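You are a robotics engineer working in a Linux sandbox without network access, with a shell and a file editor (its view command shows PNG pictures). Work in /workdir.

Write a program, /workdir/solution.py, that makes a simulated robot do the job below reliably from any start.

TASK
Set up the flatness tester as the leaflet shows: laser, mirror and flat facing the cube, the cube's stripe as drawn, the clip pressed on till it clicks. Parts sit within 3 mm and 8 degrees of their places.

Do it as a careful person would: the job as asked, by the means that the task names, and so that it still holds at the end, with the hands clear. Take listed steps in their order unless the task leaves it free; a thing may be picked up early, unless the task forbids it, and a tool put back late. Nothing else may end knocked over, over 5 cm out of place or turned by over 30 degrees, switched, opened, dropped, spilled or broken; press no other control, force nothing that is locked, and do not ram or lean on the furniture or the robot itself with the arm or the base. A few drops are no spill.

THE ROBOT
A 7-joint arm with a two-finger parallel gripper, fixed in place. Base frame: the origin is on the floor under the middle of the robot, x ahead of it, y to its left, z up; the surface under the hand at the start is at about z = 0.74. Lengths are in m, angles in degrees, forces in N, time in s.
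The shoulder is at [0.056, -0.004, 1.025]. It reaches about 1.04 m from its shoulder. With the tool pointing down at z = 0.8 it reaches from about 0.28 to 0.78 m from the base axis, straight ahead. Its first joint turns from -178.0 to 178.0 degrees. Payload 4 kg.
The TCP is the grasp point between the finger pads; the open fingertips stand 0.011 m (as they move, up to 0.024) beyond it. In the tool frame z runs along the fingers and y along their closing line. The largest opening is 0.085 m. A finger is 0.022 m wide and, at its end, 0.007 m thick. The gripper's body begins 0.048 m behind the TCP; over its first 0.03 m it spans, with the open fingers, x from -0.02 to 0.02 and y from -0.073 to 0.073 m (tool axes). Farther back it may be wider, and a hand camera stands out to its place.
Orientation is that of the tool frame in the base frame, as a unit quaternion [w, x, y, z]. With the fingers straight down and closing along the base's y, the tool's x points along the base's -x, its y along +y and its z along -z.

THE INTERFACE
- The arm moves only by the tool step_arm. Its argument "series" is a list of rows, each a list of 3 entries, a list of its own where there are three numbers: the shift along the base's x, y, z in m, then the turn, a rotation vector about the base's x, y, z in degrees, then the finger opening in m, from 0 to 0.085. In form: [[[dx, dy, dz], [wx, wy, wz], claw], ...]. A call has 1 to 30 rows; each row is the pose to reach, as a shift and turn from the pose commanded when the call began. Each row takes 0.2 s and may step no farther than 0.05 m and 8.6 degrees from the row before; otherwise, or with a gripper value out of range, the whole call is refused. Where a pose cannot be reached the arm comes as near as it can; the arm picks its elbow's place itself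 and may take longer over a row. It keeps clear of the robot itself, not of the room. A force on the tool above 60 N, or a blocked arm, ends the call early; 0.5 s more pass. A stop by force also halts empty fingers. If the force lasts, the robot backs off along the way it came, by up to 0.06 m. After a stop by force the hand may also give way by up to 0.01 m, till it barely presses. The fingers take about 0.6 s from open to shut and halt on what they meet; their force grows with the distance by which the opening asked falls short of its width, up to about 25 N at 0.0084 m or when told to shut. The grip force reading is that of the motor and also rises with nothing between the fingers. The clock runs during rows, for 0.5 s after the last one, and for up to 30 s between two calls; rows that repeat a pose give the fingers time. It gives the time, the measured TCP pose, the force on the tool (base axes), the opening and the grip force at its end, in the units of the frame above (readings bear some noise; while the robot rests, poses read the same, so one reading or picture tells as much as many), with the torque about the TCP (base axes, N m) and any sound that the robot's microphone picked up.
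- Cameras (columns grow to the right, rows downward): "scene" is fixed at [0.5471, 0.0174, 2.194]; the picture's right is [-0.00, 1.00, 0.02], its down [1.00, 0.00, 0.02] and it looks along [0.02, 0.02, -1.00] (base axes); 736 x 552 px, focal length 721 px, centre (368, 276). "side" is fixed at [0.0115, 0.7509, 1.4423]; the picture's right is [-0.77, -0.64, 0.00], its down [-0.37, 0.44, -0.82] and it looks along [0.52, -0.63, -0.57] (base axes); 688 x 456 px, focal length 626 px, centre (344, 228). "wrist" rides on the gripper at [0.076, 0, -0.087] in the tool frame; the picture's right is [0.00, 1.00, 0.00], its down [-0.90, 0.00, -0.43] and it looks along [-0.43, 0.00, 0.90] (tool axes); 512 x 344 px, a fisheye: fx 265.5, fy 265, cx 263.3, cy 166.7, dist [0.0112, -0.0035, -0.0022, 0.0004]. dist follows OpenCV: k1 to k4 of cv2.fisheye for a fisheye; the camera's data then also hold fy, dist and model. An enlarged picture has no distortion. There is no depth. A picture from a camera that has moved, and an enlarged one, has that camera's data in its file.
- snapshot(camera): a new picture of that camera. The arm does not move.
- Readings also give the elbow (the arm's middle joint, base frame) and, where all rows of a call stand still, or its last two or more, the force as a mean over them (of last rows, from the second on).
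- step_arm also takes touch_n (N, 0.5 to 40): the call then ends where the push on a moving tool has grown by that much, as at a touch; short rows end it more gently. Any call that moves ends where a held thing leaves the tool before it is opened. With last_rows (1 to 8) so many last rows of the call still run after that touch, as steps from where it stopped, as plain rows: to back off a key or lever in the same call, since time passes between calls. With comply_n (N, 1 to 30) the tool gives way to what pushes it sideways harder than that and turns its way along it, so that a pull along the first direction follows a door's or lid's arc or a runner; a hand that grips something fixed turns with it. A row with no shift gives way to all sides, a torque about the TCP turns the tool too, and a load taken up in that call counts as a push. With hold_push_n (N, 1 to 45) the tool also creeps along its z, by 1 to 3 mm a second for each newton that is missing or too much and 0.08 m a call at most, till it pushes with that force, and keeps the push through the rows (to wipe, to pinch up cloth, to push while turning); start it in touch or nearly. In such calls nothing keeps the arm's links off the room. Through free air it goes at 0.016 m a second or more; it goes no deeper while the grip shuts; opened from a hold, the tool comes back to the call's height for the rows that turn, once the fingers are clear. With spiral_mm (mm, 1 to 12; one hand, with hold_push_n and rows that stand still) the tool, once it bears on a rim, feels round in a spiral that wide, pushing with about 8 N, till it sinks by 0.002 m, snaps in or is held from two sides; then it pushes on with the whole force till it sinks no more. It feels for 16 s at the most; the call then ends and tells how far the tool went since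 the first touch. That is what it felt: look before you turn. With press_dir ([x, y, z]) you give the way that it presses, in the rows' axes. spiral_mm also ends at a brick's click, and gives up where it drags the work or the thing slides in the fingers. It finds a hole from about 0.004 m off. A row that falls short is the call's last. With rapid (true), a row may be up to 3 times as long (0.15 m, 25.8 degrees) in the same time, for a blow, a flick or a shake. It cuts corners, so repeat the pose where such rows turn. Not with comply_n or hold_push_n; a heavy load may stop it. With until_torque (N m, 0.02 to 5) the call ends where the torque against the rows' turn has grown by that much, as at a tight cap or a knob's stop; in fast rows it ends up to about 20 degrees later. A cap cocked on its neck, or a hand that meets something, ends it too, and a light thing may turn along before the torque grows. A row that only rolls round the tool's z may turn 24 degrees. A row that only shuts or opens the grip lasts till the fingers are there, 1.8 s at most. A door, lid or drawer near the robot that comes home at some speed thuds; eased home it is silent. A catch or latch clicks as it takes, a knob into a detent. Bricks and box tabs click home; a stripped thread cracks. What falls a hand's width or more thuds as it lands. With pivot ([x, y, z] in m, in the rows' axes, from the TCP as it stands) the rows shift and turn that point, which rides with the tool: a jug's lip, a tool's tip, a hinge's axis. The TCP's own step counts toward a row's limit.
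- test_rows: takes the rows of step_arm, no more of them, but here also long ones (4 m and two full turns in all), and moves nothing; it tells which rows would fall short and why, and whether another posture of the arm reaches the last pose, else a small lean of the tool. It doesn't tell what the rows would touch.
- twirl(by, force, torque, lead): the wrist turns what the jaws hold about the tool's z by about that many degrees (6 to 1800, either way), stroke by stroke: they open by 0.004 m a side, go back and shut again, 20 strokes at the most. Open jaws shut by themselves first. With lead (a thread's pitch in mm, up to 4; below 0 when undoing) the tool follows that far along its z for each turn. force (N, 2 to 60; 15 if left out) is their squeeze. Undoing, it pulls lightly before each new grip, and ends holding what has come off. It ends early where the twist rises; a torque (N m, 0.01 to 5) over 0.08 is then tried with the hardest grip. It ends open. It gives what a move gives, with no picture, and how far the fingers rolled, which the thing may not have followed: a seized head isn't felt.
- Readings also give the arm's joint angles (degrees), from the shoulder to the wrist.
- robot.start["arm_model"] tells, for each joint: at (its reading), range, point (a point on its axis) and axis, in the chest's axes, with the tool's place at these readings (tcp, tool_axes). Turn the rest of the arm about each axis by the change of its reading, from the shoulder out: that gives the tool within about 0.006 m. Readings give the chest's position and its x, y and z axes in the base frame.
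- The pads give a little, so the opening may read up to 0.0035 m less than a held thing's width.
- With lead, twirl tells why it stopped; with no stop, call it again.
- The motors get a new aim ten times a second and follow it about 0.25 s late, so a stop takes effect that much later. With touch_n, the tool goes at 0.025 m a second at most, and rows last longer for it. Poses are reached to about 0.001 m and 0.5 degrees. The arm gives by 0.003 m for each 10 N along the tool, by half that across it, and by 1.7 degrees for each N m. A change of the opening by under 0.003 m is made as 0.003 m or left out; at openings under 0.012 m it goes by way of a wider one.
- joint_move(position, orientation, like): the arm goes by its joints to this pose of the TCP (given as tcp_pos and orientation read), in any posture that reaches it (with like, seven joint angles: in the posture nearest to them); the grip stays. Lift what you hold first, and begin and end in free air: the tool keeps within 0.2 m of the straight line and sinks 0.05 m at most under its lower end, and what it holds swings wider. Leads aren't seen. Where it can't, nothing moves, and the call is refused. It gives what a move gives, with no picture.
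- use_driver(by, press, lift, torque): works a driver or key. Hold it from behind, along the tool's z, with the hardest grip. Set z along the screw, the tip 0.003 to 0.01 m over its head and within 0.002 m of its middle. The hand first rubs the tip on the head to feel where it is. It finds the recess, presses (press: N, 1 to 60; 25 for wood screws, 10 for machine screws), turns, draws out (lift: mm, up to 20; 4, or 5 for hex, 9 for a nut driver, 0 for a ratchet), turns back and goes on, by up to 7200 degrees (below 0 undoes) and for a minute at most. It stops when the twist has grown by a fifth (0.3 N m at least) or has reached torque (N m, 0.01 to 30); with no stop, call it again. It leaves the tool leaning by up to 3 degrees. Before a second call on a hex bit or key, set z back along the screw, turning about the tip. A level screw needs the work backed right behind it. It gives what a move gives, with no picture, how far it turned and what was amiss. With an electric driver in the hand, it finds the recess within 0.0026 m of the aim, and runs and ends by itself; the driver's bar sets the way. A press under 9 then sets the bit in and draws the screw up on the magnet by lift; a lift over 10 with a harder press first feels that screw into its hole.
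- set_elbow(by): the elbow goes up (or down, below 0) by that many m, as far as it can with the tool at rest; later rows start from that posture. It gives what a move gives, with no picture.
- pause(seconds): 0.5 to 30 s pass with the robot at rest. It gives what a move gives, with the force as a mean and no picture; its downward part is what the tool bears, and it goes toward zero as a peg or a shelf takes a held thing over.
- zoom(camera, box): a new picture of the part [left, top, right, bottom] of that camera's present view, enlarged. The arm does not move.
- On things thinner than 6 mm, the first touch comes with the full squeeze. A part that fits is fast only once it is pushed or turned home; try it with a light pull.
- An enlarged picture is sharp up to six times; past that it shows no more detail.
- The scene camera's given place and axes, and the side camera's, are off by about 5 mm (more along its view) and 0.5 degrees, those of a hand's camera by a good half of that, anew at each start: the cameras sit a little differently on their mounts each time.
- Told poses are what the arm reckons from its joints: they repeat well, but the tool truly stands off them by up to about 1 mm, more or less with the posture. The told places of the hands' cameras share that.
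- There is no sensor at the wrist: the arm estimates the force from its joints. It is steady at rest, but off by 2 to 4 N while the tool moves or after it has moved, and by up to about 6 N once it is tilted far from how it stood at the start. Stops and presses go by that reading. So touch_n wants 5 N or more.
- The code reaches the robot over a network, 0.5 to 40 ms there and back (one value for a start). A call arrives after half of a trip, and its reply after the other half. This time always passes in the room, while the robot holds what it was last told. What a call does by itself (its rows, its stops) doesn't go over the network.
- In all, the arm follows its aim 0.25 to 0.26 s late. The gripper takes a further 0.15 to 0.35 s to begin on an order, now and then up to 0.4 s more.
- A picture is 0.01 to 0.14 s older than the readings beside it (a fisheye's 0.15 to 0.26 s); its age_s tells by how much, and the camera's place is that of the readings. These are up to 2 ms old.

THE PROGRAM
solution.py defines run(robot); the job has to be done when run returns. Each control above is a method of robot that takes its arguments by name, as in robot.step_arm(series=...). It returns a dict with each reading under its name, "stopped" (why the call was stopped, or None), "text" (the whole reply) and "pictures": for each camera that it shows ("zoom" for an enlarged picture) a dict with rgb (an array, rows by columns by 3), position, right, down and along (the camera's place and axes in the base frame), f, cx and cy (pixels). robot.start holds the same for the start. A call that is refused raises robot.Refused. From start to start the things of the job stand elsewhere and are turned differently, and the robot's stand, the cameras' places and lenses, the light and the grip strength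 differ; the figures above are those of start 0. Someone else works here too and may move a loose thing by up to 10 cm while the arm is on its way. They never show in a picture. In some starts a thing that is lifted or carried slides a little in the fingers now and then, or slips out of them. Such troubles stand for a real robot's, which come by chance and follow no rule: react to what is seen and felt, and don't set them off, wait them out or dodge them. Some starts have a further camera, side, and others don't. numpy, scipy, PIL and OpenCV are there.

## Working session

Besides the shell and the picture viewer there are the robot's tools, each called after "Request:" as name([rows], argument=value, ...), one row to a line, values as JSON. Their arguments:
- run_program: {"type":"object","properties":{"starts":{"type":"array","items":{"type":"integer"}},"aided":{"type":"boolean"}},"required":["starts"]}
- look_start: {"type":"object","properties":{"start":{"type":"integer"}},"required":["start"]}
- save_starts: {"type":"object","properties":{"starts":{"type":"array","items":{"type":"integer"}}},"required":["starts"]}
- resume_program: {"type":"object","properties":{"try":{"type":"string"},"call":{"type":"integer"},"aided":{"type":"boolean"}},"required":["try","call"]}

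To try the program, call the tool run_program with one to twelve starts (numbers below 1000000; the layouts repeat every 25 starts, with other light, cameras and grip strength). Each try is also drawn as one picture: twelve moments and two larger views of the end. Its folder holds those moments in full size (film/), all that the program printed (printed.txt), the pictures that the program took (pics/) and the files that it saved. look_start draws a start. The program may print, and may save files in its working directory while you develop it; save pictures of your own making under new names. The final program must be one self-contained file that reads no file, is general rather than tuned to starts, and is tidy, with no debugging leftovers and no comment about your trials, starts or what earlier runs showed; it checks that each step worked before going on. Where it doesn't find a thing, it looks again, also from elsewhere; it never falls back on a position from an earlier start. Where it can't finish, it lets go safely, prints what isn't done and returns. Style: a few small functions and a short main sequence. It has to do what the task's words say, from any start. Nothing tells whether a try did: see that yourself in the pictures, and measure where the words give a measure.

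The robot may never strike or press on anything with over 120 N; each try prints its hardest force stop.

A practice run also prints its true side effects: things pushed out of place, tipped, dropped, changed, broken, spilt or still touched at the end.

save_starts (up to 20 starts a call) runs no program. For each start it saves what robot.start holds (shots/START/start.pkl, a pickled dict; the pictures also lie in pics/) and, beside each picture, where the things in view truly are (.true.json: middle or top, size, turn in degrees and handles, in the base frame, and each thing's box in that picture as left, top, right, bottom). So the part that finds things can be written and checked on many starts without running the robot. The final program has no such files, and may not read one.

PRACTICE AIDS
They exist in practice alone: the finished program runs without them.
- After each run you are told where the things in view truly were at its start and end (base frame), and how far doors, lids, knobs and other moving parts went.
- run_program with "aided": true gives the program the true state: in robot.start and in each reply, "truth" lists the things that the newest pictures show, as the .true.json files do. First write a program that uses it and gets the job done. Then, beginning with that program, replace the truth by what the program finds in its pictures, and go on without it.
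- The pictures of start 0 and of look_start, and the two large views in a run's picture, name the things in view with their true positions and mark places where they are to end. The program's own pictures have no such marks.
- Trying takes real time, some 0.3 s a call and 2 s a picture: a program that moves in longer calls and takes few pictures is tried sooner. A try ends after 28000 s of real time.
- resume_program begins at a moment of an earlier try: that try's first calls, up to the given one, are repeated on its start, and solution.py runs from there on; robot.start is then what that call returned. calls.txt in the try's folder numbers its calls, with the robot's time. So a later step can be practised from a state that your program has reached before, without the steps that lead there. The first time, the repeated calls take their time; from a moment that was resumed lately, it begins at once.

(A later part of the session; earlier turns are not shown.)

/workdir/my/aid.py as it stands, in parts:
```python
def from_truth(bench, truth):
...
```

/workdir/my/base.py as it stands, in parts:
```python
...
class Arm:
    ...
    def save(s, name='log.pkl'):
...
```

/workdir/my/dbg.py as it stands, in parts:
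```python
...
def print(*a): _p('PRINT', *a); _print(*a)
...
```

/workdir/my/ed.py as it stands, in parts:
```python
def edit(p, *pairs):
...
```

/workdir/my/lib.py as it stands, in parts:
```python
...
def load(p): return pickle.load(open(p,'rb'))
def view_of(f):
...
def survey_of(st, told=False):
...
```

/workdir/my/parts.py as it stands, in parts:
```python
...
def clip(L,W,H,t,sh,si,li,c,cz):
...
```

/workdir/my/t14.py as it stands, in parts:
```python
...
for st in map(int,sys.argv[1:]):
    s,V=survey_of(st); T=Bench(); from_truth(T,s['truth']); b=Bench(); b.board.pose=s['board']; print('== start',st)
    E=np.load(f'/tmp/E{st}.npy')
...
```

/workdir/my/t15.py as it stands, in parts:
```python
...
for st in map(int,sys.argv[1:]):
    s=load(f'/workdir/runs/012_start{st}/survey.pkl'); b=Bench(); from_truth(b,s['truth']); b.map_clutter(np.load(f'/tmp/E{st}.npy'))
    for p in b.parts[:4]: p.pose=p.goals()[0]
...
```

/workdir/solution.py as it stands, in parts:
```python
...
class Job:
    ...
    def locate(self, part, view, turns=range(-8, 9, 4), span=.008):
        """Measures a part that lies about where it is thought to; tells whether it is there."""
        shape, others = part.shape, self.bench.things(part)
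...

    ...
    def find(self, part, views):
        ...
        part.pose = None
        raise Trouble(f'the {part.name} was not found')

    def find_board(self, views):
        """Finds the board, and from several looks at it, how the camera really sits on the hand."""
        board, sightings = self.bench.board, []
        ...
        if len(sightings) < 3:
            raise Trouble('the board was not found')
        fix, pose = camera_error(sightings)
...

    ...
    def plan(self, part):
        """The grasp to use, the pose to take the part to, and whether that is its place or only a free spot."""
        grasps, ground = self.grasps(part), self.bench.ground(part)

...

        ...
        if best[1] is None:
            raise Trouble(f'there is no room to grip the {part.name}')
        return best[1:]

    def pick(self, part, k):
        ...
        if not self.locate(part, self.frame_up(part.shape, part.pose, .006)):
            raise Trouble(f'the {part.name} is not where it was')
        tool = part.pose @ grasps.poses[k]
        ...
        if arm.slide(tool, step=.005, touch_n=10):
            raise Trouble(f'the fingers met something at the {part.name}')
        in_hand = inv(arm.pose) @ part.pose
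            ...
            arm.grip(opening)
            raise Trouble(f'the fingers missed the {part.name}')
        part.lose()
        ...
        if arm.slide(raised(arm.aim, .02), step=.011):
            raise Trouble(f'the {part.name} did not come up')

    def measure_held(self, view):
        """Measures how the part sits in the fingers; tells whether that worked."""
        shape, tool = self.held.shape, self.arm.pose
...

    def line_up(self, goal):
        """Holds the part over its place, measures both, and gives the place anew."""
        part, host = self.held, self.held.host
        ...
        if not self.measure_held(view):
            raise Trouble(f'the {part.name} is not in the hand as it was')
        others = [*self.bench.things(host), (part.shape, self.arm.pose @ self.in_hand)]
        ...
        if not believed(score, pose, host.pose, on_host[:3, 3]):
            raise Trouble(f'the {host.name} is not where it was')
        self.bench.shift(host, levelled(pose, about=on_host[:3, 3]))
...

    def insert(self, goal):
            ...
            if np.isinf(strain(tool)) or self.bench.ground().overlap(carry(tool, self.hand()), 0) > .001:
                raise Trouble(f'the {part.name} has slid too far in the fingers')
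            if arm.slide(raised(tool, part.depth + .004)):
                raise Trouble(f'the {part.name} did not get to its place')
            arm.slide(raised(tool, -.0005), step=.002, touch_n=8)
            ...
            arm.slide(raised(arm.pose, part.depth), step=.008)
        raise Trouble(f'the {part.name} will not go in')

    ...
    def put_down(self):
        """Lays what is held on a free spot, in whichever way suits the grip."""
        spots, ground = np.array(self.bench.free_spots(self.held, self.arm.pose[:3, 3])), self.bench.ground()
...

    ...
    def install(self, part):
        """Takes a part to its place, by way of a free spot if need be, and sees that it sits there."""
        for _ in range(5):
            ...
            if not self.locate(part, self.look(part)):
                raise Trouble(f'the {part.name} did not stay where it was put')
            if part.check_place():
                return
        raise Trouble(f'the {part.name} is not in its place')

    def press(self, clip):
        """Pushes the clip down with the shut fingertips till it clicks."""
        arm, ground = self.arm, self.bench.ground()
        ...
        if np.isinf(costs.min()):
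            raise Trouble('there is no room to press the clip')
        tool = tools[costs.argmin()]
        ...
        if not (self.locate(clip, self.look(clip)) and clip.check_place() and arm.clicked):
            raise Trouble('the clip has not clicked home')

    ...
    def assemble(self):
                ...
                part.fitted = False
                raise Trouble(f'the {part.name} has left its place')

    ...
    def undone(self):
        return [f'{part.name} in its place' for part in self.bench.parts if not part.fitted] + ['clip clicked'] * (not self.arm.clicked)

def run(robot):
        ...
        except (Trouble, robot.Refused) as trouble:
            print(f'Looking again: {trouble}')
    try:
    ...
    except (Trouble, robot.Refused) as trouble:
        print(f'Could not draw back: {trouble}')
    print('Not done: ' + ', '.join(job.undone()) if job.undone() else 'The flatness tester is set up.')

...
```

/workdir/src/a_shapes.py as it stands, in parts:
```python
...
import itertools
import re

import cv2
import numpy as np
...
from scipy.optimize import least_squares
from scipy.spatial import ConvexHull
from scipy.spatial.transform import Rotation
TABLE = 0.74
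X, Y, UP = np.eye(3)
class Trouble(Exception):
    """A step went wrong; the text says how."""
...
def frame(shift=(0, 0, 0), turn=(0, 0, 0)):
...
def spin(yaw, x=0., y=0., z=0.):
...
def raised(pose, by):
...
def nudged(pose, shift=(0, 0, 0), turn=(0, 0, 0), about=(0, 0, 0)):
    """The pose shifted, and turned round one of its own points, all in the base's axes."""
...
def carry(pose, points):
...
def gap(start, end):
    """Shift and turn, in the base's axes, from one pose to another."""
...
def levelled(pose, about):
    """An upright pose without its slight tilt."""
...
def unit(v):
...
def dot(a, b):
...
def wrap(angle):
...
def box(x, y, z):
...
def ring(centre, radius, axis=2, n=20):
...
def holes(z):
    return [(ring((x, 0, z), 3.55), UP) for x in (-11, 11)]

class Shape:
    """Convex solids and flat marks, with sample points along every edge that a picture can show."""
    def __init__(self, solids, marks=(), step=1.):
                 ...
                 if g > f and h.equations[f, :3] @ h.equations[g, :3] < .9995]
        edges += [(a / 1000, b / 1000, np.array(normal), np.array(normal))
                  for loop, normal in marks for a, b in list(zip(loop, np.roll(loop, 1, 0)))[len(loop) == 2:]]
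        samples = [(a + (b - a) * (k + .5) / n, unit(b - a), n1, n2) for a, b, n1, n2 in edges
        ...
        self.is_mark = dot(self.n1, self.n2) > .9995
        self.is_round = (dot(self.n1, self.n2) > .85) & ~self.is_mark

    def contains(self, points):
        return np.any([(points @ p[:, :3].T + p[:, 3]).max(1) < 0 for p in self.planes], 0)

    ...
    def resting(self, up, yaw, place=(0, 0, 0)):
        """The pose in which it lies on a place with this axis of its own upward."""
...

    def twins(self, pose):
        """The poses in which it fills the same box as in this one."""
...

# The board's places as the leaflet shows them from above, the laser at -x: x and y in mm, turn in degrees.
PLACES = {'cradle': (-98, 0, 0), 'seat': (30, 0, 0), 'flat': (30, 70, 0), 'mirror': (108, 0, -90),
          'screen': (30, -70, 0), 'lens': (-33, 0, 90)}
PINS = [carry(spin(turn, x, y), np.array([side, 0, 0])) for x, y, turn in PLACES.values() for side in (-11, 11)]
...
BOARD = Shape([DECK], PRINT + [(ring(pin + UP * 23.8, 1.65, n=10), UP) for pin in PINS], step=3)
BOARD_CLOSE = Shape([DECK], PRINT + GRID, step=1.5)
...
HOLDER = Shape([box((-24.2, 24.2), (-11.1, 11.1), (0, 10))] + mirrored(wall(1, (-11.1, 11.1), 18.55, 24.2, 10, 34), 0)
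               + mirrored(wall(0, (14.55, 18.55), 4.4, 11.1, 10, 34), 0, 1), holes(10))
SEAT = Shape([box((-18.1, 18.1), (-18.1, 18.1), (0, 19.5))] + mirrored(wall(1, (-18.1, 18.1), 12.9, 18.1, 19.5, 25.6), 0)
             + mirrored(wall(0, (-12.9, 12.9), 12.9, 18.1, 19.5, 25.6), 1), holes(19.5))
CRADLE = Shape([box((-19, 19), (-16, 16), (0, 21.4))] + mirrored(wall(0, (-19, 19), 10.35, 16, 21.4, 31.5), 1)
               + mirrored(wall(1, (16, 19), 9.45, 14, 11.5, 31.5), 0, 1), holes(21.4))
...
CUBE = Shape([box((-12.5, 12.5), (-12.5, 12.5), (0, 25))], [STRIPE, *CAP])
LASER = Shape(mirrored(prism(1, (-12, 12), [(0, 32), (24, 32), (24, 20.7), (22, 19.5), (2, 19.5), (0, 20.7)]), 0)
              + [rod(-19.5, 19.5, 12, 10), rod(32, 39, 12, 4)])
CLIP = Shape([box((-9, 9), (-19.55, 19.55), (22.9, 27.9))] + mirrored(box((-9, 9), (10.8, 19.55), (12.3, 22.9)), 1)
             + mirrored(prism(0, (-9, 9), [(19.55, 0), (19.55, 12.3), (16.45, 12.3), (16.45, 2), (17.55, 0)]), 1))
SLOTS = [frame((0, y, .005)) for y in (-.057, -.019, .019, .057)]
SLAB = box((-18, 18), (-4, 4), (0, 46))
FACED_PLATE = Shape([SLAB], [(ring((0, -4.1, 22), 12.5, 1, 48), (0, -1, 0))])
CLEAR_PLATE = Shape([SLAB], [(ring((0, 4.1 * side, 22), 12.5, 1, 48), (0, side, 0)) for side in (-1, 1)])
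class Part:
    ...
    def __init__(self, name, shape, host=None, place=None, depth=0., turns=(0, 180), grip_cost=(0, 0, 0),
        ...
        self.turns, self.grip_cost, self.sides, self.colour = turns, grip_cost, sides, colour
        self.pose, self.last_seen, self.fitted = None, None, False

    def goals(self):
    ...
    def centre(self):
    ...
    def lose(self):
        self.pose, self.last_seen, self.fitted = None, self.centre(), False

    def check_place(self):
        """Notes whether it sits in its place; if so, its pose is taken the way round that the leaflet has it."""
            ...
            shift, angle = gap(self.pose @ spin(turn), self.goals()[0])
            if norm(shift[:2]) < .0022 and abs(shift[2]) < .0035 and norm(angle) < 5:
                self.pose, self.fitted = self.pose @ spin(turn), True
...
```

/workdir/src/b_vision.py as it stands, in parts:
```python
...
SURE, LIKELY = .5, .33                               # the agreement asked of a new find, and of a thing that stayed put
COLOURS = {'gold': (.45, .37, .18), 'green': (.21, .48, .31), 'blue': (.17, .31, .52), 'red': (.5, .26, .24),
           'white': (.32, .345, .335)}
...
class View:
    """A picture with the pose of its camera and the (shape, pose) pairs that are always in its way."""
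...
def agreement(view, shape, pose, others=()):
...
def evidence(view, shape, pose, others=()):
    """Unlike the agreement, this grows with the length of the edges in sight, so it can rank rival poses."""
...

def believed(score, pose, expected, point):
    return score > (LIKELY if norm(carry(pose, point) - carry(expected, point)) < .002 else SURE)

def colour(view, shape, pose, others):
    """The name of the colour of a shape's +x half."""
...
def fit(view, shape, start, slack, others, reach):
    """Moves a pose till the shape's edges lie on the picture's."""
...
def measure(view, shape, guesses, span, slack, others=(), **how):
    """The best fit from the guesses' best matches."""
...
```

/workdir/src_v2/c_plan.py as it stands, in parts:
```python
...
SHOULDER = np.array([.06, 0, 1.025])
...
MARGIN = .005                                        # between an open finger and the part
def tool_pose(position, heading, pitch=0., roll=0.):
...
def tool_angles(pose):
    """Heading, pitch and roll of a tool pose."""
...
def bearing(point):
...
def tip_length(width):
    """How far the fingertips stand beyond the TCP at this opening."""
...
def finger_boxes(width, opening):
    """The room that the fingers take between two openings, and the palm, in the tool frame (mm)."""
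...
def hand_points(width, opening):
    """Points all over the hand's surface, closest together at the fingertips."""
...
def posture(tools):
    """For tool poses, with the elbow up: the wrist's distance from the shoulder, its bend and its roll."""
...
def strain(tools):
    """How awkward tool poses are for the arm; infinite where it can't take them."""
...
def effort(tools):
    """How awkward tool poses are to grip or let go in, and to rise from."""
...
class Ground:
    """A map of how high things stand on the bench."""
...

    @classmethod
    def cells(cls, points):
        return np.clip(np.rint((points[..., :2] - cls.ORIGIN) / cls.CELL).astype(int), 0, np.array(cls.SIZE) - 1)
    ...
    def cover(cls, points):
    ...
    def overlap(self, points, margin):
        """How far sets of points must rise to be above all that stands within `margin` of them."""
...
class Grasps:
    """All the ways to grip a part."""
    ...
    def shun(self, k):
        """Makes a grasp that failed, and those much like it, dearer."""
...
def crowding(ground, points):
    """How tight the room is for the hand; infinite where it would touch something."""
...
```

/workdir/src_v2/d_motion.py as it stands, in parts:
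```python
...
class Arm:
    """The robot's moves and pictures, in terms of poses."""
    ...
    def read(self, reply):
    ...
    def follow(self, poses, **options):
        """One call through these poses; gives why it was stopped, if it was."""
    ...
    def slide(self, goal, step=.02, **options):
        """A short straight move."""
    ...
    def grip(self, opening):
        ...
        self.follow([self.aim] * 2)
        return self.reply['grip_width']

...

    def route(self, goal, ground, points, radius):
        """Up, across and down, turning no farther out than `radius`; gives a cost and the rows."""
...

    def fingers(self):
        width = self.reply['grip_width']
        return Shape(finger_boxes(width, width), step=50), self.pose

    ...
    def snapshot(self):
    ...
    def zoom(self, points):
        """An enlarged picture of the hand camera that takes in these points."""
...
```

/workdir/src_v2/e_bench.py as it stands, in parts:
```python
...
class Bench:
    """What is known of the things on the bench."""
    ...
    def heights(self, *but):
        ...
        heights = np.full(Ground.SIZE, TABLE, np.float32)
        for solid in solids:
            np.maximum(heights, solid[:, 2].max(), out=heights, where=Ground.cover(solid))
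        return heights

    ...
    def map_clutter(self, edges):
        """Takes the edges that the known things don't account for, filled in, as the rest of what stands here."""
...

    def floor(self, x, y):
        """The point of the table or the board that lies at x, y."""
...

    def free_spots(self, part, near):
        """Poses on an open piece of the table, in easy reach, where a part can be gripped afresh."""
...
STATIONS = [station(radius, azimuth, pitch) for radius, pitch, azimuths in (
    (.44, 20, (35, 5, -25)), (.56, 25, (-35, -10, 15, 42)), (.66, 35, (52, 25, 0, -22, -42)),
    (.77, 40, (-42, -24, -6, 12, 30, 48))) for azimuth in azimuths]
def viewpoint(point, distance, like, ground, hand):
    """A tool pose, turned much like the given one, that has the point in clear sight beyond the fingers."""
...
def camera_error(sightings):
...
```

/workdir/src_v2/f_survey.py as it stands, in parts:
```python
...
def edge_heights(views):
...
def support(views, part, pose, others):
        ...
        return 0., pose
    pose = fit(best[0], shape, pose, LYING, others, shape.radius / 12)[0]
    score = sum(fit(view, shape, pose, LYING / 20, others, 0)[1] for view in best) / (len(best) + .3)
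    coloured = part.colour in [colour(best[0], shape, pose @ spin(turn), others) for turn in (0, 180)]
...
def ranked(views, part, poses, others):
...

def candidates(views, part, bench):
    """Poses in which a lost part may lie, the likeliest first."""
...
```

View /tmp/m.png

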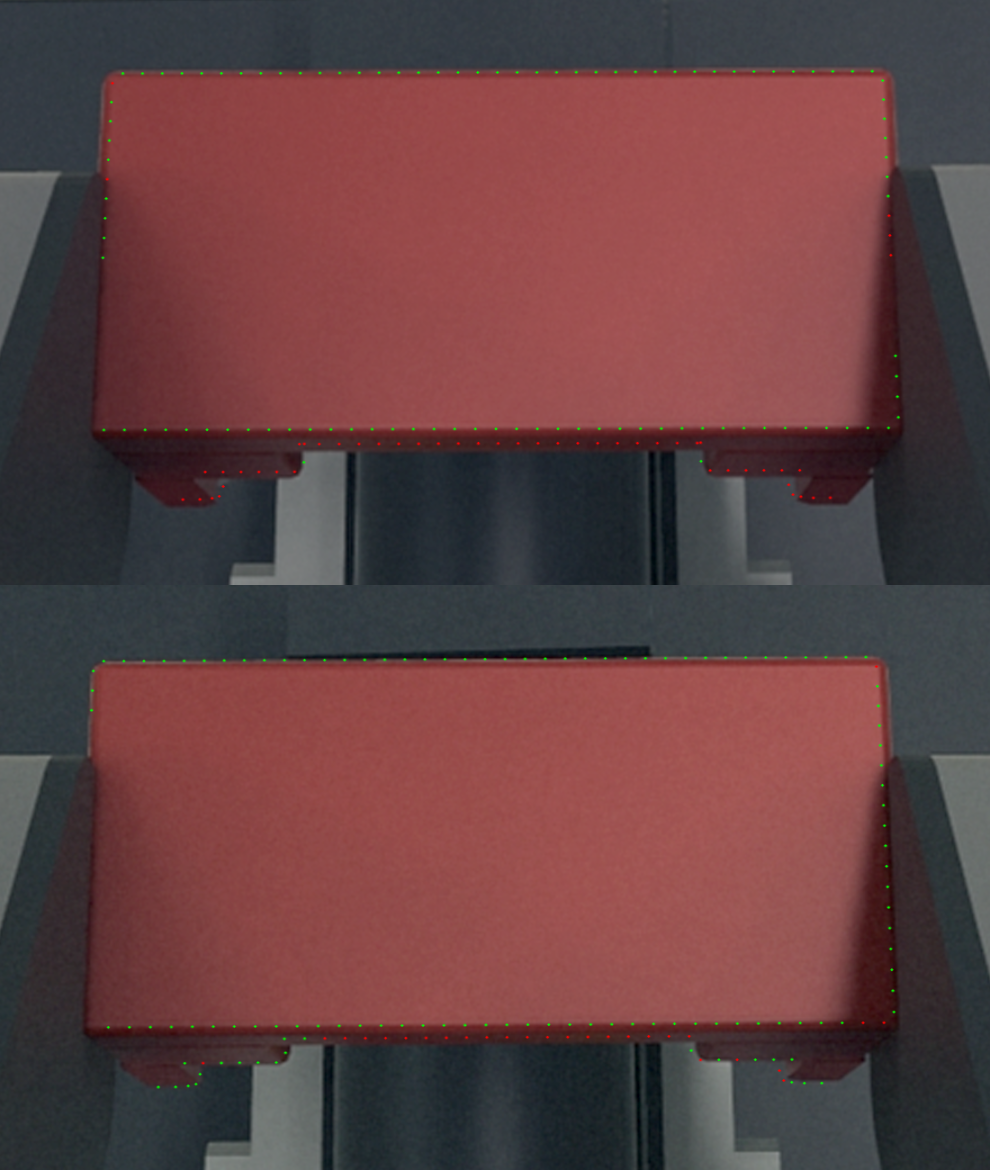

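```bash
cd /workdir; cat > my/t18.py <<'E'
exec(open('/workdir/my/lib.py').read())
np.set_printoptions(precision=1)
SQ=np.array([.005,.0005,.005,.1,.1,.1]); SLID=np.array([.005,.0005,.005,.1,4,.1])
A=[];B=[]
for s in (0,3,4,5,6,11):
    out=[]; L=load(f'runs/013_start{s}/fits.pkl')
    for i,f in enumerate(L):
        if f['caller']!='measure_held': continue
        if s==11 and f['n']>63 or s==0 and f['n']>90: break
        sh=globals()[f['name']]; tool=f['blinds'][0][1]; v=view_of(f); w=2*np.abs(f['blinds'][0][0][0][:,1]).min()
        v=View(v.picture,inv(tool)@v.pose,[(Shape(finger_boxes(w+.003,w),step=50),np.eye(4))]); a=inv(tool)@f['start']
        sight=unit(carry(a,sh.middle)-v.eye)
        G=lambda turns:[nudged(a,sight*d,Y*k,sh.middle) for k in turns for d in np.arange(-.003,.016,.003)]
        still=measure(v,sh,G([0]),(.002,.014),SQ,normal=sight)
        slid=measure(v,sh,G(range(-45,46,5)),(.002,.014),SLID,normal=sight)
        def d(b): x=(carry(b,sh.middle)-carry(a,sh.middle))*1000; return '%.2f/%d(%.1f %.1f %.0f)'%(agreement(v,sh,b),evidence(v,sh,b),x[0],x[2],gap(a,b)[1][1])
        if evidence(v,sh,slid)>evidence(v,sh,still)+12 or agreement(v,sh,still)<.62 or sh is CLIP: out.append('%d%s %s %s'%(f['n'],f['name'][:4],d(still),d(slid)))
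        h=L[i-1]
        if h['caller']=='locate' and h['name']==f['name'] and sh is not CLIP:
            P=h['pose']; low=carry(P,sh.corners)[:,2].min(); want=TABLE+.005*('PLATE' in f['name']); c=carry(P,sh.middle); ray=c-h['cam'][:3,3]
            if abs(low-want)>.004: continue
            shift=ray*(want-low)/ray[2]; x=carry(still,sh.middle)-carry(a,sh.middle); R=(a@inv(P))[:3,:3]
            A.append(x*1000); B.append((x-R@shift)*1000)
    print(s,' | '.join(out))
A,B=np.array(A),np.array(B); print(len(A),A.mean(0),A.std(0),np.abs(A).max(0),B.mean(0),B.std(0),np.abs(B).max(0))
E
python3 my/t18.py
```

```text
0 90CUBE 0.41/31(-2.1 13.6 0) 0.70/146(-0.4 11.0 13)
3 75CLIP 0.81/201(-0.0 0.8 0) 0.81/199(0.0 0.7 0) | 80CLIP 0.68/89(-1.6 2.4 0) 0.81/95(-0.0 6.8 16)
4 35SEAT 0.72/322(-0.7 0.5 -0) 0.77/360(-1.0 0.8 -1) | 44LASE 0.70/232(0.1 0.2 -0) 0.73/251(0.1 0.1 -1) | 49CLIP 0.71/139(1.5 -0.4 -0) 0.70/136(1.7 -1.0 0) | 53CLIP 0.67/141(0.6 -0.1 -0) 0.67/142(0.6 -0.1 -0) | 61CLIP 0.74/137(-0.0 0.1 -0) 0.78/187(-0.7 -1.4 -10) | 62CLIP 0.77/152(0.1 0.6 0) 0.88/229(-0.5 -1.6 -10) | 86CLIP 0.78/118(0.0 -0.9 0) 0.69/99(-0.6 0.2 -1) | 90CLIP 0.69/137(0.1 -0.3 0) 0.69/136(0.0 -0.1 1) | 98HOLD 0.68/331(0.5 0.2 0) 0.71/363(0.5 0.3 0) | 107HOLD 0.75/390(0.0 -0.0 -0) 0.76/406(0.0 -0.0 -0) | 120FACE 0.44/28(-0.9 1.0 -0) 0.43/26(-3.7 4.7 6)
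5 178CLIP 0.73/99(-1.4 1.1 0) 0.83/104(0.4 4.6 15) | 212CLIP 0.41/32(0.4 0.2 0) 0.53/85(2.8 -1.2 21) | 214CLIP 0.54/88(0.1 0.0 0) 0.70/155(1.3 -1.3 17) | 226HOLD 0.71/374(-0.4 -0.4 -0) 0.73/389(-0.4 -0.4 -0)
6 78CUBE 0.66/131(0.8 -0.9 0) 0.78/176(0.6 -0.6 1) | 94CLIP 0.69/148(1.9 1.1 -0) 0.84/211(1.8 1.0 -1) | 102HOLD 0.75/394(0.9 -1.2 -0) 0.79/427(0.8 -1.3 -1) | 123FACE 0.61/83(0.1 -0.7 -0) 0.60/83(-2.3 2.8 1) | 127CLEA 0.61/124(-1.1 1.6 -0) 0.63/130(-0.9 1.8 1) | 131CLEA 0.57/104(0.3 -1.3 0) 0.56/103(0.2 -1.1 0)
11 
44 [-0.2 -0.1  0.2] [1.  0.4 2.3] [ 2.5  1.2 13.6] [-0.6 -0.1  0.8] [1.2 0.4 2.2] [ 4.6  1.2 14.1]
```

```bash
cd /workdir; python3 - <<'E'
exec(open('my/ed.py').read())
edit('src/a_shapes.py',
 ("from scipy.spatial import ConvexHull", "from scipy.spatial import ConvexHull, KDTree"),
 ("    return [(ring((x, 0, z), 3.55), UP) for x in (-11, 11)]", "    return [(ring((x, 0, level), 3.55), normal) for x in (-11, 11) for level, normal in ((z, UP), (0, -UP))]"),
 ("""        edges += [(a / 1000, b / 1000, np.array(normal), np.array(normal))
                  for loop, normal in marks for a, b in list(zip(loop, np.roll(loop, 1, 0)))[len(loop) == 2:]]""",
  """        edges += [(loop[k - 1] / 1000, loop[k] / 1000, np.array(normal), np.array(normal))
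                  for loop, normal in marks for k in range(len(loop) == 2, len(loop))]"""),
 ("""        self.is_round = (dot(self.n1, self.n2) > .85) & ~self.is_mark
""", """        self.is_round = (dot(self.n1, self.n2) > .85) & ~self.is_mark
        grid = box(*np.linspace(self.low, self.high, 17)[1::2].T)
        self.inside = grid[self.contains(grid)]
"""),
 (("    def twins(self, pose):", "\n\n# The board's places"), '''    def twins(self):
        """Its turns that fill the same box but differ in looks, beginning with no turn."""
        size, found = self.high - self.low, []
        for turn in sorted(Rotation.create_group('O').as_rotvec(degrees=True), key=lambda t: norm(t * (2, 2, 1))):
            twin = frame(self.middle, turn) @ frame(-self.middle)
            if np.allclose(abs(twin[:3, :3]) @ size, size):
                points = KDTree(carry(twin, self.points))
                found += [twin] * all(points.query(carry(other, self.points))[0].max() > .0012 for other in found)
        return np.array(found)
'''),
 ("        self.pose, self.last_seen, self.fitted = None, None, False\n", """        self.pose, self.fitted, self.unsure = None, False, False        # unsure: which way round it is
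        self.last_seen, self.up = None, sides[0]                        # what is known while it is lost
"""),
 ("        self.pose, self.last_seen, self.fitted = None, self.centre(), False", "        self.last_seen, self.up = self.centre(), max(box(*[(-1, 0, 1)] * 3), key=lambda v: v @ self.pose[2, :3] - norm(v) ** 4 / 2)\n        self.pose, self.fitted = None, False"),
 ("if norm(shift[:2]) < .0022 and abs(shift[2]) < .0035 and norm(angle) < 5:", "if norm(shift) < .005 and norm(angle) < 5:"))
edit('src/a_shapes.py',
 ("max(box(*[(-1, 0, 1)] * 3), key=lambda v: v @ self.pose[2, :3] - norm(v) ** 4 / 2)", "self.pose[2, :3]"))

edit('src/b_vision.py',
 (("LYING = ", "COLOURS ="), '''# How far a fit may shift (m) and turn (degrees) a pose; the last two are in the tool's axes.
LYING = np.array([.02, .02, .0007, .2, .2, 20])
LOOSE = np.array([.005, .005, .005, 6, 6, 6])
SLIDING = np.array([.005, .0005, .005, .1, .1, .1])
SWIVELLING = np.array([.005, .0005, .005, .1, 4, .1])
SURE, LIKELY = .55, .36                              # the agreement asked of a new find, and of a thing that stayed put
CLEARLY = 25                                         # the lead in evidence that settles a choice between poses
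'''),
 ("def believed(score, pose, expected, point):\n    return score > (LIKELY if norm(carry(pose, point) - carry(expected, point)) < .002 else SURE)",
  "def believed(score, pose, expected, point):\n    return score > (LIKELY if norm(carry(pose, point) - carry(expected, point)) < .0025 else SURE)"))
open('src/b_vision.py','a').write('''

def measure_leaning(view, shape, pose, span, others):
    """The best fit when the shape may be tilted any way from this pose."""
    dice, sight = np.random.default_rng(0), unit(carry(pose, shape.middle) - view.eye)
    for spread in (16, 9, 4):
        throws = dice.normal(0, spread, (10 * spread, 4))
        guesses = [nudged(pose, sight * throw[3] / 2500, throw[:3], shape.middle) for throw in throws]
        rivals = pose, measure(view, shape, [pose, *guesses], span, LOOSE, others)
        pose = max(rivals, key=lambda rival: evidence(view, shape, rival, others))
    return pose
''')

edit('src/c_plan.py',
 (("    @classmethod\n    def cover(", "    @classmethod\n    def disc"), ""))

edit('src/d_motion.py',
 (("    def route(", "    def fingers("), '''    def route(self, goal, ground, points, radius, upright):
        """Up, across and down, turning no farther out than `radius`, if so asked with the fingers straight down.
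        Gives a cost and the rows."""
        def midway(pose):
            out = (pose[:3, 3] - SHOULDER) * (1, 1, 0)
            pose = tool_pose(pose[:3, 3], tool_angles(pose)[0]) if upright else pose
            return nudged(pose, -unit(out) * max(norm(out) - radius, 0))

        def rows(height):
            across = [raised(pose, height - pose[2, 3]) for pose in (self.pose, midway(self.pose), midway(goal), goal)]
            stops = [self.pose, *across, goal]
            rolls = [self.reply['joint angles'][6]] * 3 + [posture(stop)[2] for stop in stops[3:]]
            legs = [self.leg(a, b, roll) for a, b, roll in zip(stops, stops[1:], rolls) if norm(a - b) > 1e-4]
            return sum(legs, []) or [goal]

        level = np.array(rows(TABLE))
        swept = carry(level, points)
        rise = np.maximum(ground.overlap(swept, .016), TABLE + .035 - swept[..., 2].min(1))
        height = max(level[:, 2, 3] + rise) + .012
        path = rows(max(height, min(self.pose[2, 3], goal[2, 3])))
        reach, bend, _ = posture(np.array(path))
        out_of_range = int(reach.max() > .732) + int(bend.max() > 116)
        return height + .002 * len(path) + out_of_range + max(50 - bend.min(), 0) / 100, path     # a straight wrist may flip

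    def travel(self, goal, ground, points):
        """Goes to a pose, keeping these points of the hand and its load clear of the ground."""
        routes = [self.route(goal, ground, points, radius, upright) for radius in (1, .64, .56, .48) for upright in (False, True)]
        path = min(routes, key=lambda route: route[0])[1]
        while path:
            leg, path = path[:29], path[29:]
            stopped = self.follow(leg + leg[-1:] * (not path))
            shift, turn = gap(self.pose, leg[-1])
            if stopped or norm(shift) > .004 or norm(turn) > 2.5:
                raise Trouble(stopped or 'the arm fell short')

    def twisted(self):
        joints = self.reply['joint angles']
        return abs(joints[2]) > 80 or joints[5] < 0

    def untwist(self, goals):
        """Goes by the joints to one of these poses in free air, in the posture that the planning takes for granted."""
        for goal in goals:
            x, y, z, w = Rotation.from_matrix(goal[:3, :3]).as_quat()
            like = [float(bearing(goal[:3, 3])), 10, 0, 90, 0, 50, float(posture(goal)[2])]
            with suppress(self.robot.Refused):
                self.read(self.robot.joint_move(position=goal[:3, 3].tolist(), orientation=[w, x, y, z], like=like))
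            if not self.twisted():
                return

'''),
 ("        return Shape(finger_boxes(width, width), step=50), self.pose", "        return Shape(finger_boxes(width + .002, width), step=50), self.pose"))
edit('src/a_shapes.py', ("import re\n", "import re\nfrom contextlib import suppress\n"))

edit('src/e_bench.py',
 ("""        for solid in solids:
            np.maximum(heights, solid[:, 2].max(), out=heights, where=Ground.cover(solid))
""", """        for solid in sorted(solids, key=lambda solid: solid[:, 2].max()):
            cv2.fillConvexPoly(heights, cv2.convexHull(Ground.cells(solid)[:, ::-1].astype(np.int32)), max(solid[:, 2].max(), TABLE))
"""),
 (("    def floor(", "    def free_spots"), '''    def floor(self, point):
        """The height of the table, the board or the block under a point."""
        low = np.array([[*point[:2], TABLE + .008]])
        return max([TABLE + thing.shape.high[2] for thing in (self.board, self.block)
                    if thing.pose is not None and thing.shape.contains(carry(inv(thing.pose), low))[0]], default=TABLE)

    def vacant(self, part, pose):
        """Whether a part could lie so without being sunk in the table or in something else."""
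        points = carry(pose, part.shape.inside)
        taken = [shape.contains(carry(inv(at), points)) for shape, at in self.things(part)]
        return np.any([points[:, 2] < TABLE, *taken], 0).mean() < .33

'''))

edit('src/f_survey.py',
 ("    pose = fit(best[0], shape, pose, LYING, others, shape.radius / 12)[0]\n    score = sum(fit(view, shape, pose, LYING / 20, others, 0)[1] for view in best) / (len(best) + .3)",
  "    pose = fit(best[0], shape, pose, LYING, others, shape.radius / 12)\n    score = sum(agreement(view, shape, fit(view, shape, pose, LYING / 20, others, 0), others) for view in best) / (len(best) + .3)"),
 (("def candidates(", None), '''class Finder:
    """Looks for lost parts in a set of views, all over the bench or only round a point."""

    def __init__(self, views, bench, near=None):
        self.views, self.bench, self.matches = views, bench, {}
        if near is None:
            self.grid = box(np.arange(.3, .95, .07), np.arange(-.52, .7, .07), [0])
        else:
            self.grid = near * (1, 1, 0) + box(*[np.arange(-.105, .11, .07)] * 2, [0])

    def lying(self, part, up, lift):
        """Matches for the part with this axis up, `lift` above what is under it."""
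        shape, floor, key = part.shape, self.bench.floor, (part.shape, tuple(up), lift)
        if key not in self.matches:
            cell = box((-.035, .035), (-.035, .035), [0])
            places = [point + UP * (z + lift) for point in self.grid for z in {floor(corner) for corner in point + cell}]
            rests = [shape.resting(up, yaw) for yaw in range(0, 180 if abs(up[2]) > .99 and 180 in part.turns else 360, 10)]
            self.matches[key] = [pose for pose in hunt(self.views, shape, rests, places, .05)[:100]
                                 if abs(carry(pose, shape.corners)[:, 2].min() - lift - floor(carry(pose, shape.middle))) < .006]
        return self.matches[key]

    def slotted(self, part):
        """Matches for a plate that stands in the block."""
        block = self.bench.block.pose
        if block is None or part.shape not in (FACED_PLATE, CLEAR_PLATE):
            return []
        return hunt(self.views, part.shape, [frame(-block[:3, 3]) @ block], carry(block, SLOTS), .018)

    def leads(self, part, sides, lift=0.):
        """Poses in which the part may lie with one of these axes up, the likeliest first."""
        ground, found = self.bench.ground(part), []
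        for poses in [self.slotted(part)] + [self.lying(part, up, lift) for up in sides]:
            in_the_open = (pose for pose in poses if ground.overlap(carry(pose, part.shape.middle)[None], 0) < .065)
            found += itertools.islice((pose for pose in in_the_open if self.bench.vacant(part, pose)), 16)
        return ranked(self.views, part, found, self.bench.things(part))[:4]
'''))
edit('src/a_shapes.py', ("SLOTS = [frame((0, y, .005)) for y in (-.057, -.019, .019, .057)]", "SLOTS = box([0], (-.057, -.019, .019, .057), [.005])"))
E
cat > src/g_task.py <<'E'


# ---------------------------------------------------------------- finding things

class Scout:
    """Finds and measures the things on the bench with the hand camera."""

    def __init__(self, robot):
        self.arm, self.bench = Arm(robot), Bench()
        self.held, self.in_hand, self.edges, self.surveys = None, None, None, 0

    def hand(self):
        width = self.arm.reply['grip_width']
        return hand_points(*sorted((width, self.arm.opening or width)))

    def go(self, goal):
        load = [carry(self.in_hand, self.held.shape.points[::3])] if self.held else []
        self.arm.travel(goal, self.bench.ground(), np.vstack([self.hand(), *load]))

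    def face(self, point, distance, like=None):
        self.go(viewpoint(point, distance, self.arm.pose if like is None else like, self.bench.ground(), self.hand()))

    def frame_up(self, shape, pose, margin):
        corners = carry(pose, shape.corners)
        return self.arm.zoom(np.vstack([corners + step for step in box(*[(-margin, margin)] * 3)]))

    def look(self, part, like=None, distance=.075, margin=.006):
        self.face(part.centre(), distance, like)
        return self.frame_up(part.shape, part.pose, margin)

    def look_around(self, point):
        views, point = [], np.r_[point[:2], TABLE + .02]
        for heading in (120, 180, 240):
            self.face(point, .17, tool_pose(point, bearing(point) + heading))
            views.append(self.arm.zoom(point + ring((0, 0, 0), .16)))
        return Finder(views, self.bench, point)

    def locate(self, part, view, turns=range(-8, 9, 4), span=.008):
        """Measures a part that lies about where it is thought to; tells whether it is there."""
        shape, others = part.shape, self.bench.things(part)
        guesses = [nudged(part.pose, turn=UP * turn, about=shape.middle) for turn in turns]
        pose = measure(view, shape, guesses, span, LYING, others)
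        if agreement(view, shape, pose, others) < .68:
            leaning = measure_leaning(view, shape, pose, span, others)
            if evidence(view, shape, leaning, others) > 1.15 * max(evidence(view, shape, pose, others), 0) + CLEARLY:
                pose = leaning
        there = believed(agreement(view, shape, pose, others), pose, part.pose, shape.middle) and self.bench.vacant(part, pose)
        if there:
            part.pose = pose
        return there

    def identify(self, part):
        """Looks from several sides: tells whether this part lies at its pose, and settles which way round."""
        shape, others, twins = part.shape, self.bench.things(part), part.shape.twins()
        natural, across = bearing(part.centre()) + 135, np.degrees(np.arctan2(part.pose[1, 1], part.pose[0, 1]))
        heading = natural + wrap(4 * (across + 45 - natural)) / 4
        tally, best = 10. * (np.arange(len(twins)) == 0), 0
        if part.up is not None:
            tally += 300 * (part.pose @ twins)[:, 2, :3] @ part.up
        for n, turn in enumerate((0, 90, 180, -90)):
            view = self.look(part, tool_pose((0, 0, 0), heading + turn), margin=.012)
            there = self.locate(part, view) if n else self.locate(part, view, range(0, 360, 6), .014)
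            if not there or not (n or self.match_colour(part, view)):
                return False
            rivals = part.pose @ inv(twins[best]) @ twins
            tally += [evidence(view, shape, fit(view, shape, rival, LYING / 10, others, 0), others) for rival in rivals]
            best = tally.argmax()
            part.pose, part.unsure = rivals[best], (tally > tally[best] - CLEARLY).sum() > 1
            if n and not part.unsure:
                break
        return True

    def match_colour(self, part, view):
        """Tells whether the part has the colour it should, and turns its pose so that the colour is at its +x end."""
        for way in (part.pose, part.pose @ spin(180)):
            if part.colour in (None, colour(view, part.shape, way, self.bench.things(part))):
                part.pose = way
                return True
        return False

    def leads(self, part, overview):
        """Poses in which a lost part may lie, the likeliest first; looks for more only when asked for them."""
        sides = part.sides if part.up is None else [part.up]
        spotted = overview.leads(part, sides) if overview else []
        yield from spotted[:1]
        if spotted or part.last_seen is not None:
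            point = carry(spotted[0], part.shape.middle) if part.last_seen is None else part.last_seen
            nearby = self.look_around(point)
            yield from nearby.leads(part, sides)[:2]
            yield from spotted[1:]
            part.up = None
            if part.host and part.host.pose is not None and norm((part.goals()[0][:3, 3] - point)[:2]) < .06:
                yield raised(part.goals()[0], part.depth / 3)
            yield from nearby.leads(part, part.sides)
            yield from nearby.leads(part, part.sides, .025)
        yield from overview.leads(part, part.sides) if overview else []

    def find(self, part, overview):
        for pose in self.leads(part, overview):
            found = False
            try:
                part.pose = pose
                found = self.identify(part)
            finally:
                part.pose = part.pose if found else None
            if found:
                return
        raise Trouble(f'the {part.name} was not found')

    def sight_board(self, guesses, span, like=None, distance=.2):
        """Looks at the whole board; gives the camera's pose and the board's, or None if it isn't there."""
        board = self.bench.board
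        view, others = self.look(board, like, distance), self.bench.things(board)
        pose = measure(view, BOARD, guesses, span, 2 * LOOSE, others)
        return (view.pose, pose) if agreement(view, BOARD, pose, others) > .68 else None

    def board_is_there(self):
        pose = self.bench.board.pose
        sighting = None if pose is None else self.sight_board([pose], .015)
        return sighting is not None and norm(carry(sighting[1], BOARD.corners) - carry(pose, BOARD.corners), axis=1).max() < .007

    def find_board(self, views):
        """Finds the board, and from several looks at it, how the camera really sits on the hand."""
        board, sightings = self.bench.board, []
        found = hunt(views, BOARD, [spin(yaw) for yaw in range(0, 360, 5)], box((.45, .7), (-.25, 0, .25), [TABLE]), .14)
        self.bench.shift(board, ranked(views, board, found[:6], ())[0])
        for heading, pitch, distance in ((90, 20, .24), (90, 0, .12), (180, 30, .2), (180, 0, .12), (270, 0, .12), (270, 20, .24)):
            guesses = [board.pose @ spin(turn + way) for turn in (-1.5, 0, 1.5) for way in (0, 180)]
            like = tool_pose((0, 0, 0), bearing(board.centre()) + heading, pitch)
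            sighting = self.sight_board(guesses, .012 if sightings else .035, like, distance)
            if sighting:
                sightings.append(sighting)
                self.bench.shift(board, levelled(sighting[1], BOARD.middle))
        if len(sightings) < 4:
            raise Trouble('the board was not found')
        fix, pose = camera_error(sightings)
        self.bench.shift(board, pose)
        self.arm.mount = self.arm.mount @ fix
        return [View(view.picture, view.pose @ fix, view.blinds) for view in views]

    def survey(self, board_known):
        """Takes pictures of the whole bench, each time from slightly other places."""
        views, aside = [], spin((0, 5, -5)[self.surveys % 3])
        self.surveys += 1
        for pose in STATIONS:
            self.go(aside @ pose)
            views.append(self.arm.snapshot())
        views = views if board_known else self.find_board(views)
        self.edges = edge_heights(views)
        self.bench.map_clutter(self.edges)
        return Finder(views, self.bench)

    def take_stock(self, near):
        """Checks the things near a point, or without one those on the whole bench, and finds those that are lost."""
        bench, board_known = self.bench, self.board_is_there()
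        overview = None if board_known and near is not None else self.survey(board_known)
        things = sorted((bench.block, *bench.parts), key=lambda part: SEARCH_ORDER.index(part.shape))
        for part in things:
            if part.pose is not None and (overview or norm((part.centre() - near)[:2]) < .11):
                if not self.locate(part, self.look(part)):
                    part.lose()
        for part in things:
            if part.pose is None:
                self.find(part, overview)
                if overview:
                    bench.map_clutter(self.edges)
        for part in bench.parts:
            part.check_place()


# ---------------------------------------------------------------- the job

HOVER = .028                                         # above the rim, where a part is lined up with its place
FIRM = 40                                            # the hardest push on the clip, in newtons


class Job(Scout):
    """Moves the parts to their places."""

    def __init__(self, robot):
        super().__init__(robot)
        self.grasp_sets, self.taken_from = {}, None

    def grasps(self, part):
        if part.shape not in self.grasp_sets:
            self.grasp_sets[part.shape] = Grasps(part)
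        return self.grasp_sets[part.shape]

    def plan(self, part):
        """The grasp to use, the pose to take the part to, and whether that is its place or only a free spot."""
        grasps, ground = self.grasps(part), self.bench.ground(part)

        def direct(start, beat):
            choice = (beat, None, None)
            for goal in part.goals():
                cost, k = grasps.best([start, goal], ground, self.arm.pose, choice[0])
                choice = choice if k is None else (cost, k, goal)
            return choice

        best = (*direct(part.pose, np.inf), True)
        if best[0] > 8:
            for spot in self.bench.free_spots(part, part.centre()):
                rest = direct(spot, 14)[0] + 6 - 3 * spot[2, 2]
                cost, k = grasps.best([part.pose, spot], ground, self.arm.pose, best[0] - rest)
                best = best if k is None else (cost + rest, k, spot, False)
        if best[1] is None:
            raise Trouble(f'there is no room to grip the {part.name}')
        return best[1:]

    def pick(self, part, k):
        arm, grasps = self.arm, self.grasps(part)
        width, tool = grasps.widths[grasps.axes[k]], part.pose @ grasps.poses[k]
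        opening = arm.opening = min(width + 2 * MARGIN, .085)
        lowest = carry(tool, grasps.points[grasps.axes[k]])[:, 2].min()
        self.go(raised(tool, carry(part.pose, part.shape.corners)[:, 2].max() + .008 - lowest))
        if not self.locate(part, self.frame_up(part.shape, part.pose, .006)):
            raise Trouble(f'the {part.name} is not where it was')
        tool = part.pose @ grasps.poses[k]
        arm.slide(raised(tool, arm.pose[2, 3] - tool[2, 3]))
        if arm.slide(tool, step=.005, touch_n=10):
            grasps.shun(k)
            raise Trouble(f'the fingers met something at the {part.name}')
        in_hand = inv(arm.pose) @ part.pose
        if not -.0045 < arm.grip(0) - width < .002:
            arm.grip(opening)
            grasps.shun(k)
            raise Trouble(f'the fingers missed the {part.name}')
        self.held, self.in_hand, self.taken_from = part, in_hand, part.pose
        part.lose()
        if arm.slide(raised(arm.aim, .02), step=.011):
            raise Trouble(f'the {part.name} did not come up')

    def measure_held(self, view):
        """Measures how the part sits in the fingers; tells whether that worked."""
        shape, view = self.held.shape, View(view.picture, inv(self.arm.pose) @ view.pose, [(view.blinds[0][0], np.eye(4))])
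        sight = unit(carry(self.in_hand, shape.middle) - view.eye)

        def best(turns, slack):
            guesses = [nudged(self.in_hand, sight * depth, Y * turn, shape.middle)
                       for turn in turns for depth in np.arange(-.003, .016, .003)]
            return measure(view, shape, guesses, (.002, .014), slack, normal=sight)

        slid, turned = best([0], SLIDING), best(range(-45, 46, 5), SWIVELLING)
        pose = turned if evidence(view, shape, turned) > evidence(view, shape, slid) + CLEARLY else slid
        seen = believed(agreement(view, shape, pose), pose, self.in_hand, shape.middle)
        if seen:
            self.in_hand = pose
        return seen

    def line_up(self, goal):
        """Holds the part over its place, measures both, and gives the place anew."""
        part, host = self.held, self.held.host
        on_host = inv(host.pose) @ goal
        self.go(raised(goal, part.depth + HOVER) @ inv(self.in_hand))
        around = carry(goal, box((-.03, .03), (-.03, .03), [0]))
        view = self.arm.zoom(np.vstack([carry(self.arm.pose @ self.in_hand, 1.2 * part.shape.corners), around]))
        if not self.measure_held(view):
            raise Trouble(f'the {part.name} is not in the hand as it was')
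        others = [*self.bench.things(host), (part.shape, self.arm.pose @ self.in_hand)]
        if host.shape is BOARD:
            slack = np.r_[.003, .003, .0005, .03, .03, .3]
            pose = measure(view, BOARD_CLOSE, [host.pose], .006, slack, others, focus=(goal[:3, 3], .045))
            score = min(agreement(view, BOARD_CLOSE, pose, others), 1.5 * agreement(view, BOARD, pose, others))
        else:
            pose = measure(view, host.shape, [host.pose], .006, LYING / 3, others)
            score = agreement(view, host.shape, pose, others)
        if not believed(score, pose, host.pose, on_host[:3, 3]):
            raise Trouble(f'the {host.name} is not where it was')
        self.bench.shift(host, levelled(pose, about=on_host[:3, 3]))
        return host.pose @ on_host

    def insert(self, goal):
        arm, part = self.arm, self.held
        for _ in range(3):
            goal = self.line_up(goal)
            tool = goal @ inv(self.in_hand)
            if np.isinf(strain(tool)) or self.bench.ground().overlap(carry(tool, self.hand()), 0) > .001:
                raise Trouble(f'the {part.name} has slid too far in the fingers')
            if arm.slide(raised(tool, part.depth + .004)):
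                raise Trouble(f'the {part.name} did not get to its place')
            if 'left the tool' in (arm.slide(raised(tool, -.0005), step=.002, touch_n=8) or ''):
                raise Trouble(f'the {part.name} slipped out')
            if arm.pose[2, 3] - tool[2, 3] < max(.003, part.depth / 4):
                return self.release(goal)
            arm.slide(raised(arm.pose, part.depth), step=.008)
        raise Trouble(f'the {part.name} will not go in')

    def set_down(self, spot):
        self.go(raised(spot, .025) @ inv(self.in_hand))
        self.measure_held(self.frame_up(self.held.shape, self.arm.pose @ self.in_hand, .01))
        tool = spot @ inv(self.in_hand)
        if np.isinf(strain(tool)) or self.bench.ground().overlap(carry(tool, self.hand()), 0) > .001:
            raise Trouble(f'the {self.held.name} has slid too far in the fingers')
        self.lower(spot)

    def lower(self, spot):
        self.go(raised(spot, .02) @ inv(self.in_hand))
        self.arm.slide(raised(spot, -.002) @ inv(self.in_hand), step=.003, touch_n=8)
        self.release(spot)

    def put_down(self):
        """Lays what is held on a free spot, in whichever way suits the grip."""
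        spots, ground = np.array(self.bench.free_spots(self.held, self.arm.pose[:3, 3])), self.bench.ground()
        self.measure_held(self.frame_up(self.held.shape, self.arm.pose @ self.in_hand, .01))
        tools = spots @ inv(self.in_hand)
        costs = effort(tools) + [crowding(ground, points) for points in carry(tools, self.hand())]
        costs += 3 - 3 * spots[:, 2, 2] + .3 * (1 - tools[:, :3, 0] @ self.arm.pose[:3, 0])
        hanging = tool_pose(spots[0][:3, 3], 180) @ self.in_hand
        anyhow = raised(hanging, TABLE - carry(hanging, self.held.shape.corners)[:, 2].min())
        self.lower(spots[costs.argmin()] if np.isfinite(costs.min()) else anyhow)

    def release(self, pose):
        part, self.held = self.held, None
        part.pose = self.taken_from
        self.bench.shift(part, pose)
        self.arm.grip(self.arm.reply['grip_width'] + 2 * MARGIN + .001)
        self.arm.slide(raised(self.arm.aim, .024), step=.013)

    def install(self, part):
        """Takes a part to its place, by way of a free spot if need be, and sees that it sits there."""
        for _ in range(5):
            k, target, final = self.plan(part)
            self.pick(part, k)
            (self.insert if final else self.set_down)(target)
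            part.up = None
            if not (self.identify(part) if part.unsure else self.locate(part, self.look(part))):
                raise Trouble(f'the {part.name} did not stay where it was put')
            if part.check_place():
                return
        raise Trouble(f'the {part.name} is not in its place')

    def press(self, clip):
        """Pushes the clip down with the shut fingertips till it clicks."""
        arm, ground = self.arm, self.bench.ground()
        arm.grip(0)
        top = carry(clip.pose, UP * clip.shape.high[2])
        tools = np.array([tool_pose(top, heading, pitch) @ frame((.01 * np.sign(pitch), 0, -tip_length(0)))
                          for heading in range(0, 360, 15) for pitch in range(-40, 41, 10)])
        room = [crowding(ground, points) for points in carry(raised(tools, .006), self.hand())]
        costs = 2 * effort(tools) + room + .3 * (1 - tools[:, :3, 0] @ arm.pose[:3, 0])
        if np.isinf(costs.min()):
            raise Trouble('there is no room to press the clip')
        tool = tools[costs.argmin()]
        self.go(raised(tool, .012))
        arm.slide(raised(tool, -.003), step=.002, touch_n=6)
        for _ in range(14):
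            if arm.clicked or norm(arm.reply['force']) > FIRM or arm.pose[2, 3] < tool[2, 3] - .008:
                break
            arm.slide(raised(arm.aim, -.003))
        arm.slide(raised(tool, .03), step=.01)
        arm.grip(.085)
        if not (self.locate(clip, self.look(clip)) and clip.check_place() and arm.clicked):
            raise Trouble('the clip has not clicked home')

    def assemble(self):
        """Does the steps that are still to do, then looks each part over once more."""
        for part in self.bench.parts:
            if not part.fitted:
                self.arm.clicked &= part.shape is not CLIP
                self.install(part)
            if part.shape is CLIP and not self.arm.clicked:
                self.press(part)
        for part in self.bench.parts:
            if not (self.locate(part, self.look(part)) and part.check_place()):
                part.fitted = False
                raise Trouble(f'the {part.name} has left its place')

    def free_hand(self):
        """Gets the hand empty, open and clear, with the arm in its usual posture."""
        arm = self.arm
        if self.held and arm.grip(0) < .003:
            self.held.last_seen, self.held.up, self.held = arm.pose[:3, 3], None, None
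        if self.held:
            arm.slide(raised(arm.pose, .02), step=.011)
            self.put_down()
        arm.slide(raised(arm.pose, max(TABLE + .13 - arm.pose[2, 3], 0)), step=.015)
        arm.opening = .085
        if arm.twisted():
            with suppress(Trouble):
                self.go(STATIONS[1])
            arm.untwist(STATIONS[:7])

    def undone(self):
        parts = [f'{part.name} in its place' for part in self.bench.parts if not part.fitted]
        return parts + ['clip clicked'] * (not self.arm.clicked)


def run(robot):
    job, trouble_at, failures = Job(robot), None, 0
    for _ in range(24):
        to_do, stocked = len(job.undone()), False
        try:
            job.free_hand()
            job.take_stock(trouble_at)
            stocked = True
            job.assemble()
            break
        except (Trouble, robot.Refused) as trouble:
            print(f'Looking again: {trouble}')
            failures = 1 if len(job.undone()) < to_do else failures + 1
            trouble_at = job.arm.pose[:3, 3] if stocked and failures % 3 else None
    try:
        job.free_hand()
        job.go(STATIONS[1])
    except (Trouble, robot.Refused) as trouble:
        print(f'Could not draw back: {trouble}')
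    print('Not done: ' + ', '.join(job.undone()) if job.undone() else 'The flatness tester is set up.')
E
cat > my/t13.py <<'E'
exec(open('/workdir/my/lib.py').read())
import os
if sys.argv[1]=='0':
    for n in 'BLOCK HOLDER SEAT CRADLE CUBE LASER CLIP FACED_PLATE CLEAR_PLATE'.split(): print(n,len(globals()[n].twins()),len(globals()[n].inside),end='; ')
for st in map(int,sys.argv[1:]):
    s,V=survey_of(st); T=Bench(); from_truth(T,s['truth']); b=Bench(); b.board.pose=s['board']; print('== start',st)
    if not os.path.exists(f'/tmp/E{st}.npy'): np.save(f'/tmp/E{st}.npy',edge_heights(V))
    E=np.load(f'/tmp/E{st}.npy'); left=[T.block]+T.parts; out=[]; F=Finder(V,b)
    for part in sorted((b.block,*b.parts),key=lambda p:SEARCH_ORDER.index(p.shape)):
        t=time.time(); b.map_clutter(E)
        for n,c in enumerate(F.leads(part,[part.up])):
            m=[(norm(carry(c,part.shape.middle)-q.centre()),q) for q in left if q.shape is part.shape and q.colour==part.colour]
            e,q=min(m,key=lambda x:x[0])
            if e<.014: part.pose=q.pose; left.remove(q); out.append('%s%s:%d/%.0fs'%(part.name[:4],'#%d'%n if n else '',e*1000,time.time()-t)); break
        else: out.append(part.name+' LOST')
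    print(' '.join(out),flush=True)
E
(python3 my/t13.py 0 1 2 3 4 5 > /tmp/a.txt 2>&1 &  python3 my/t13.py 6 7 8 9 10 11 > /tmp/b.txt 2>&1; wait); cat /tmp/a.txt /tmp/b.txt
```

```text
Still running in the background as job /tmp/bash_jobs.1000/1fe62bac2e4d (pid 4398).
```

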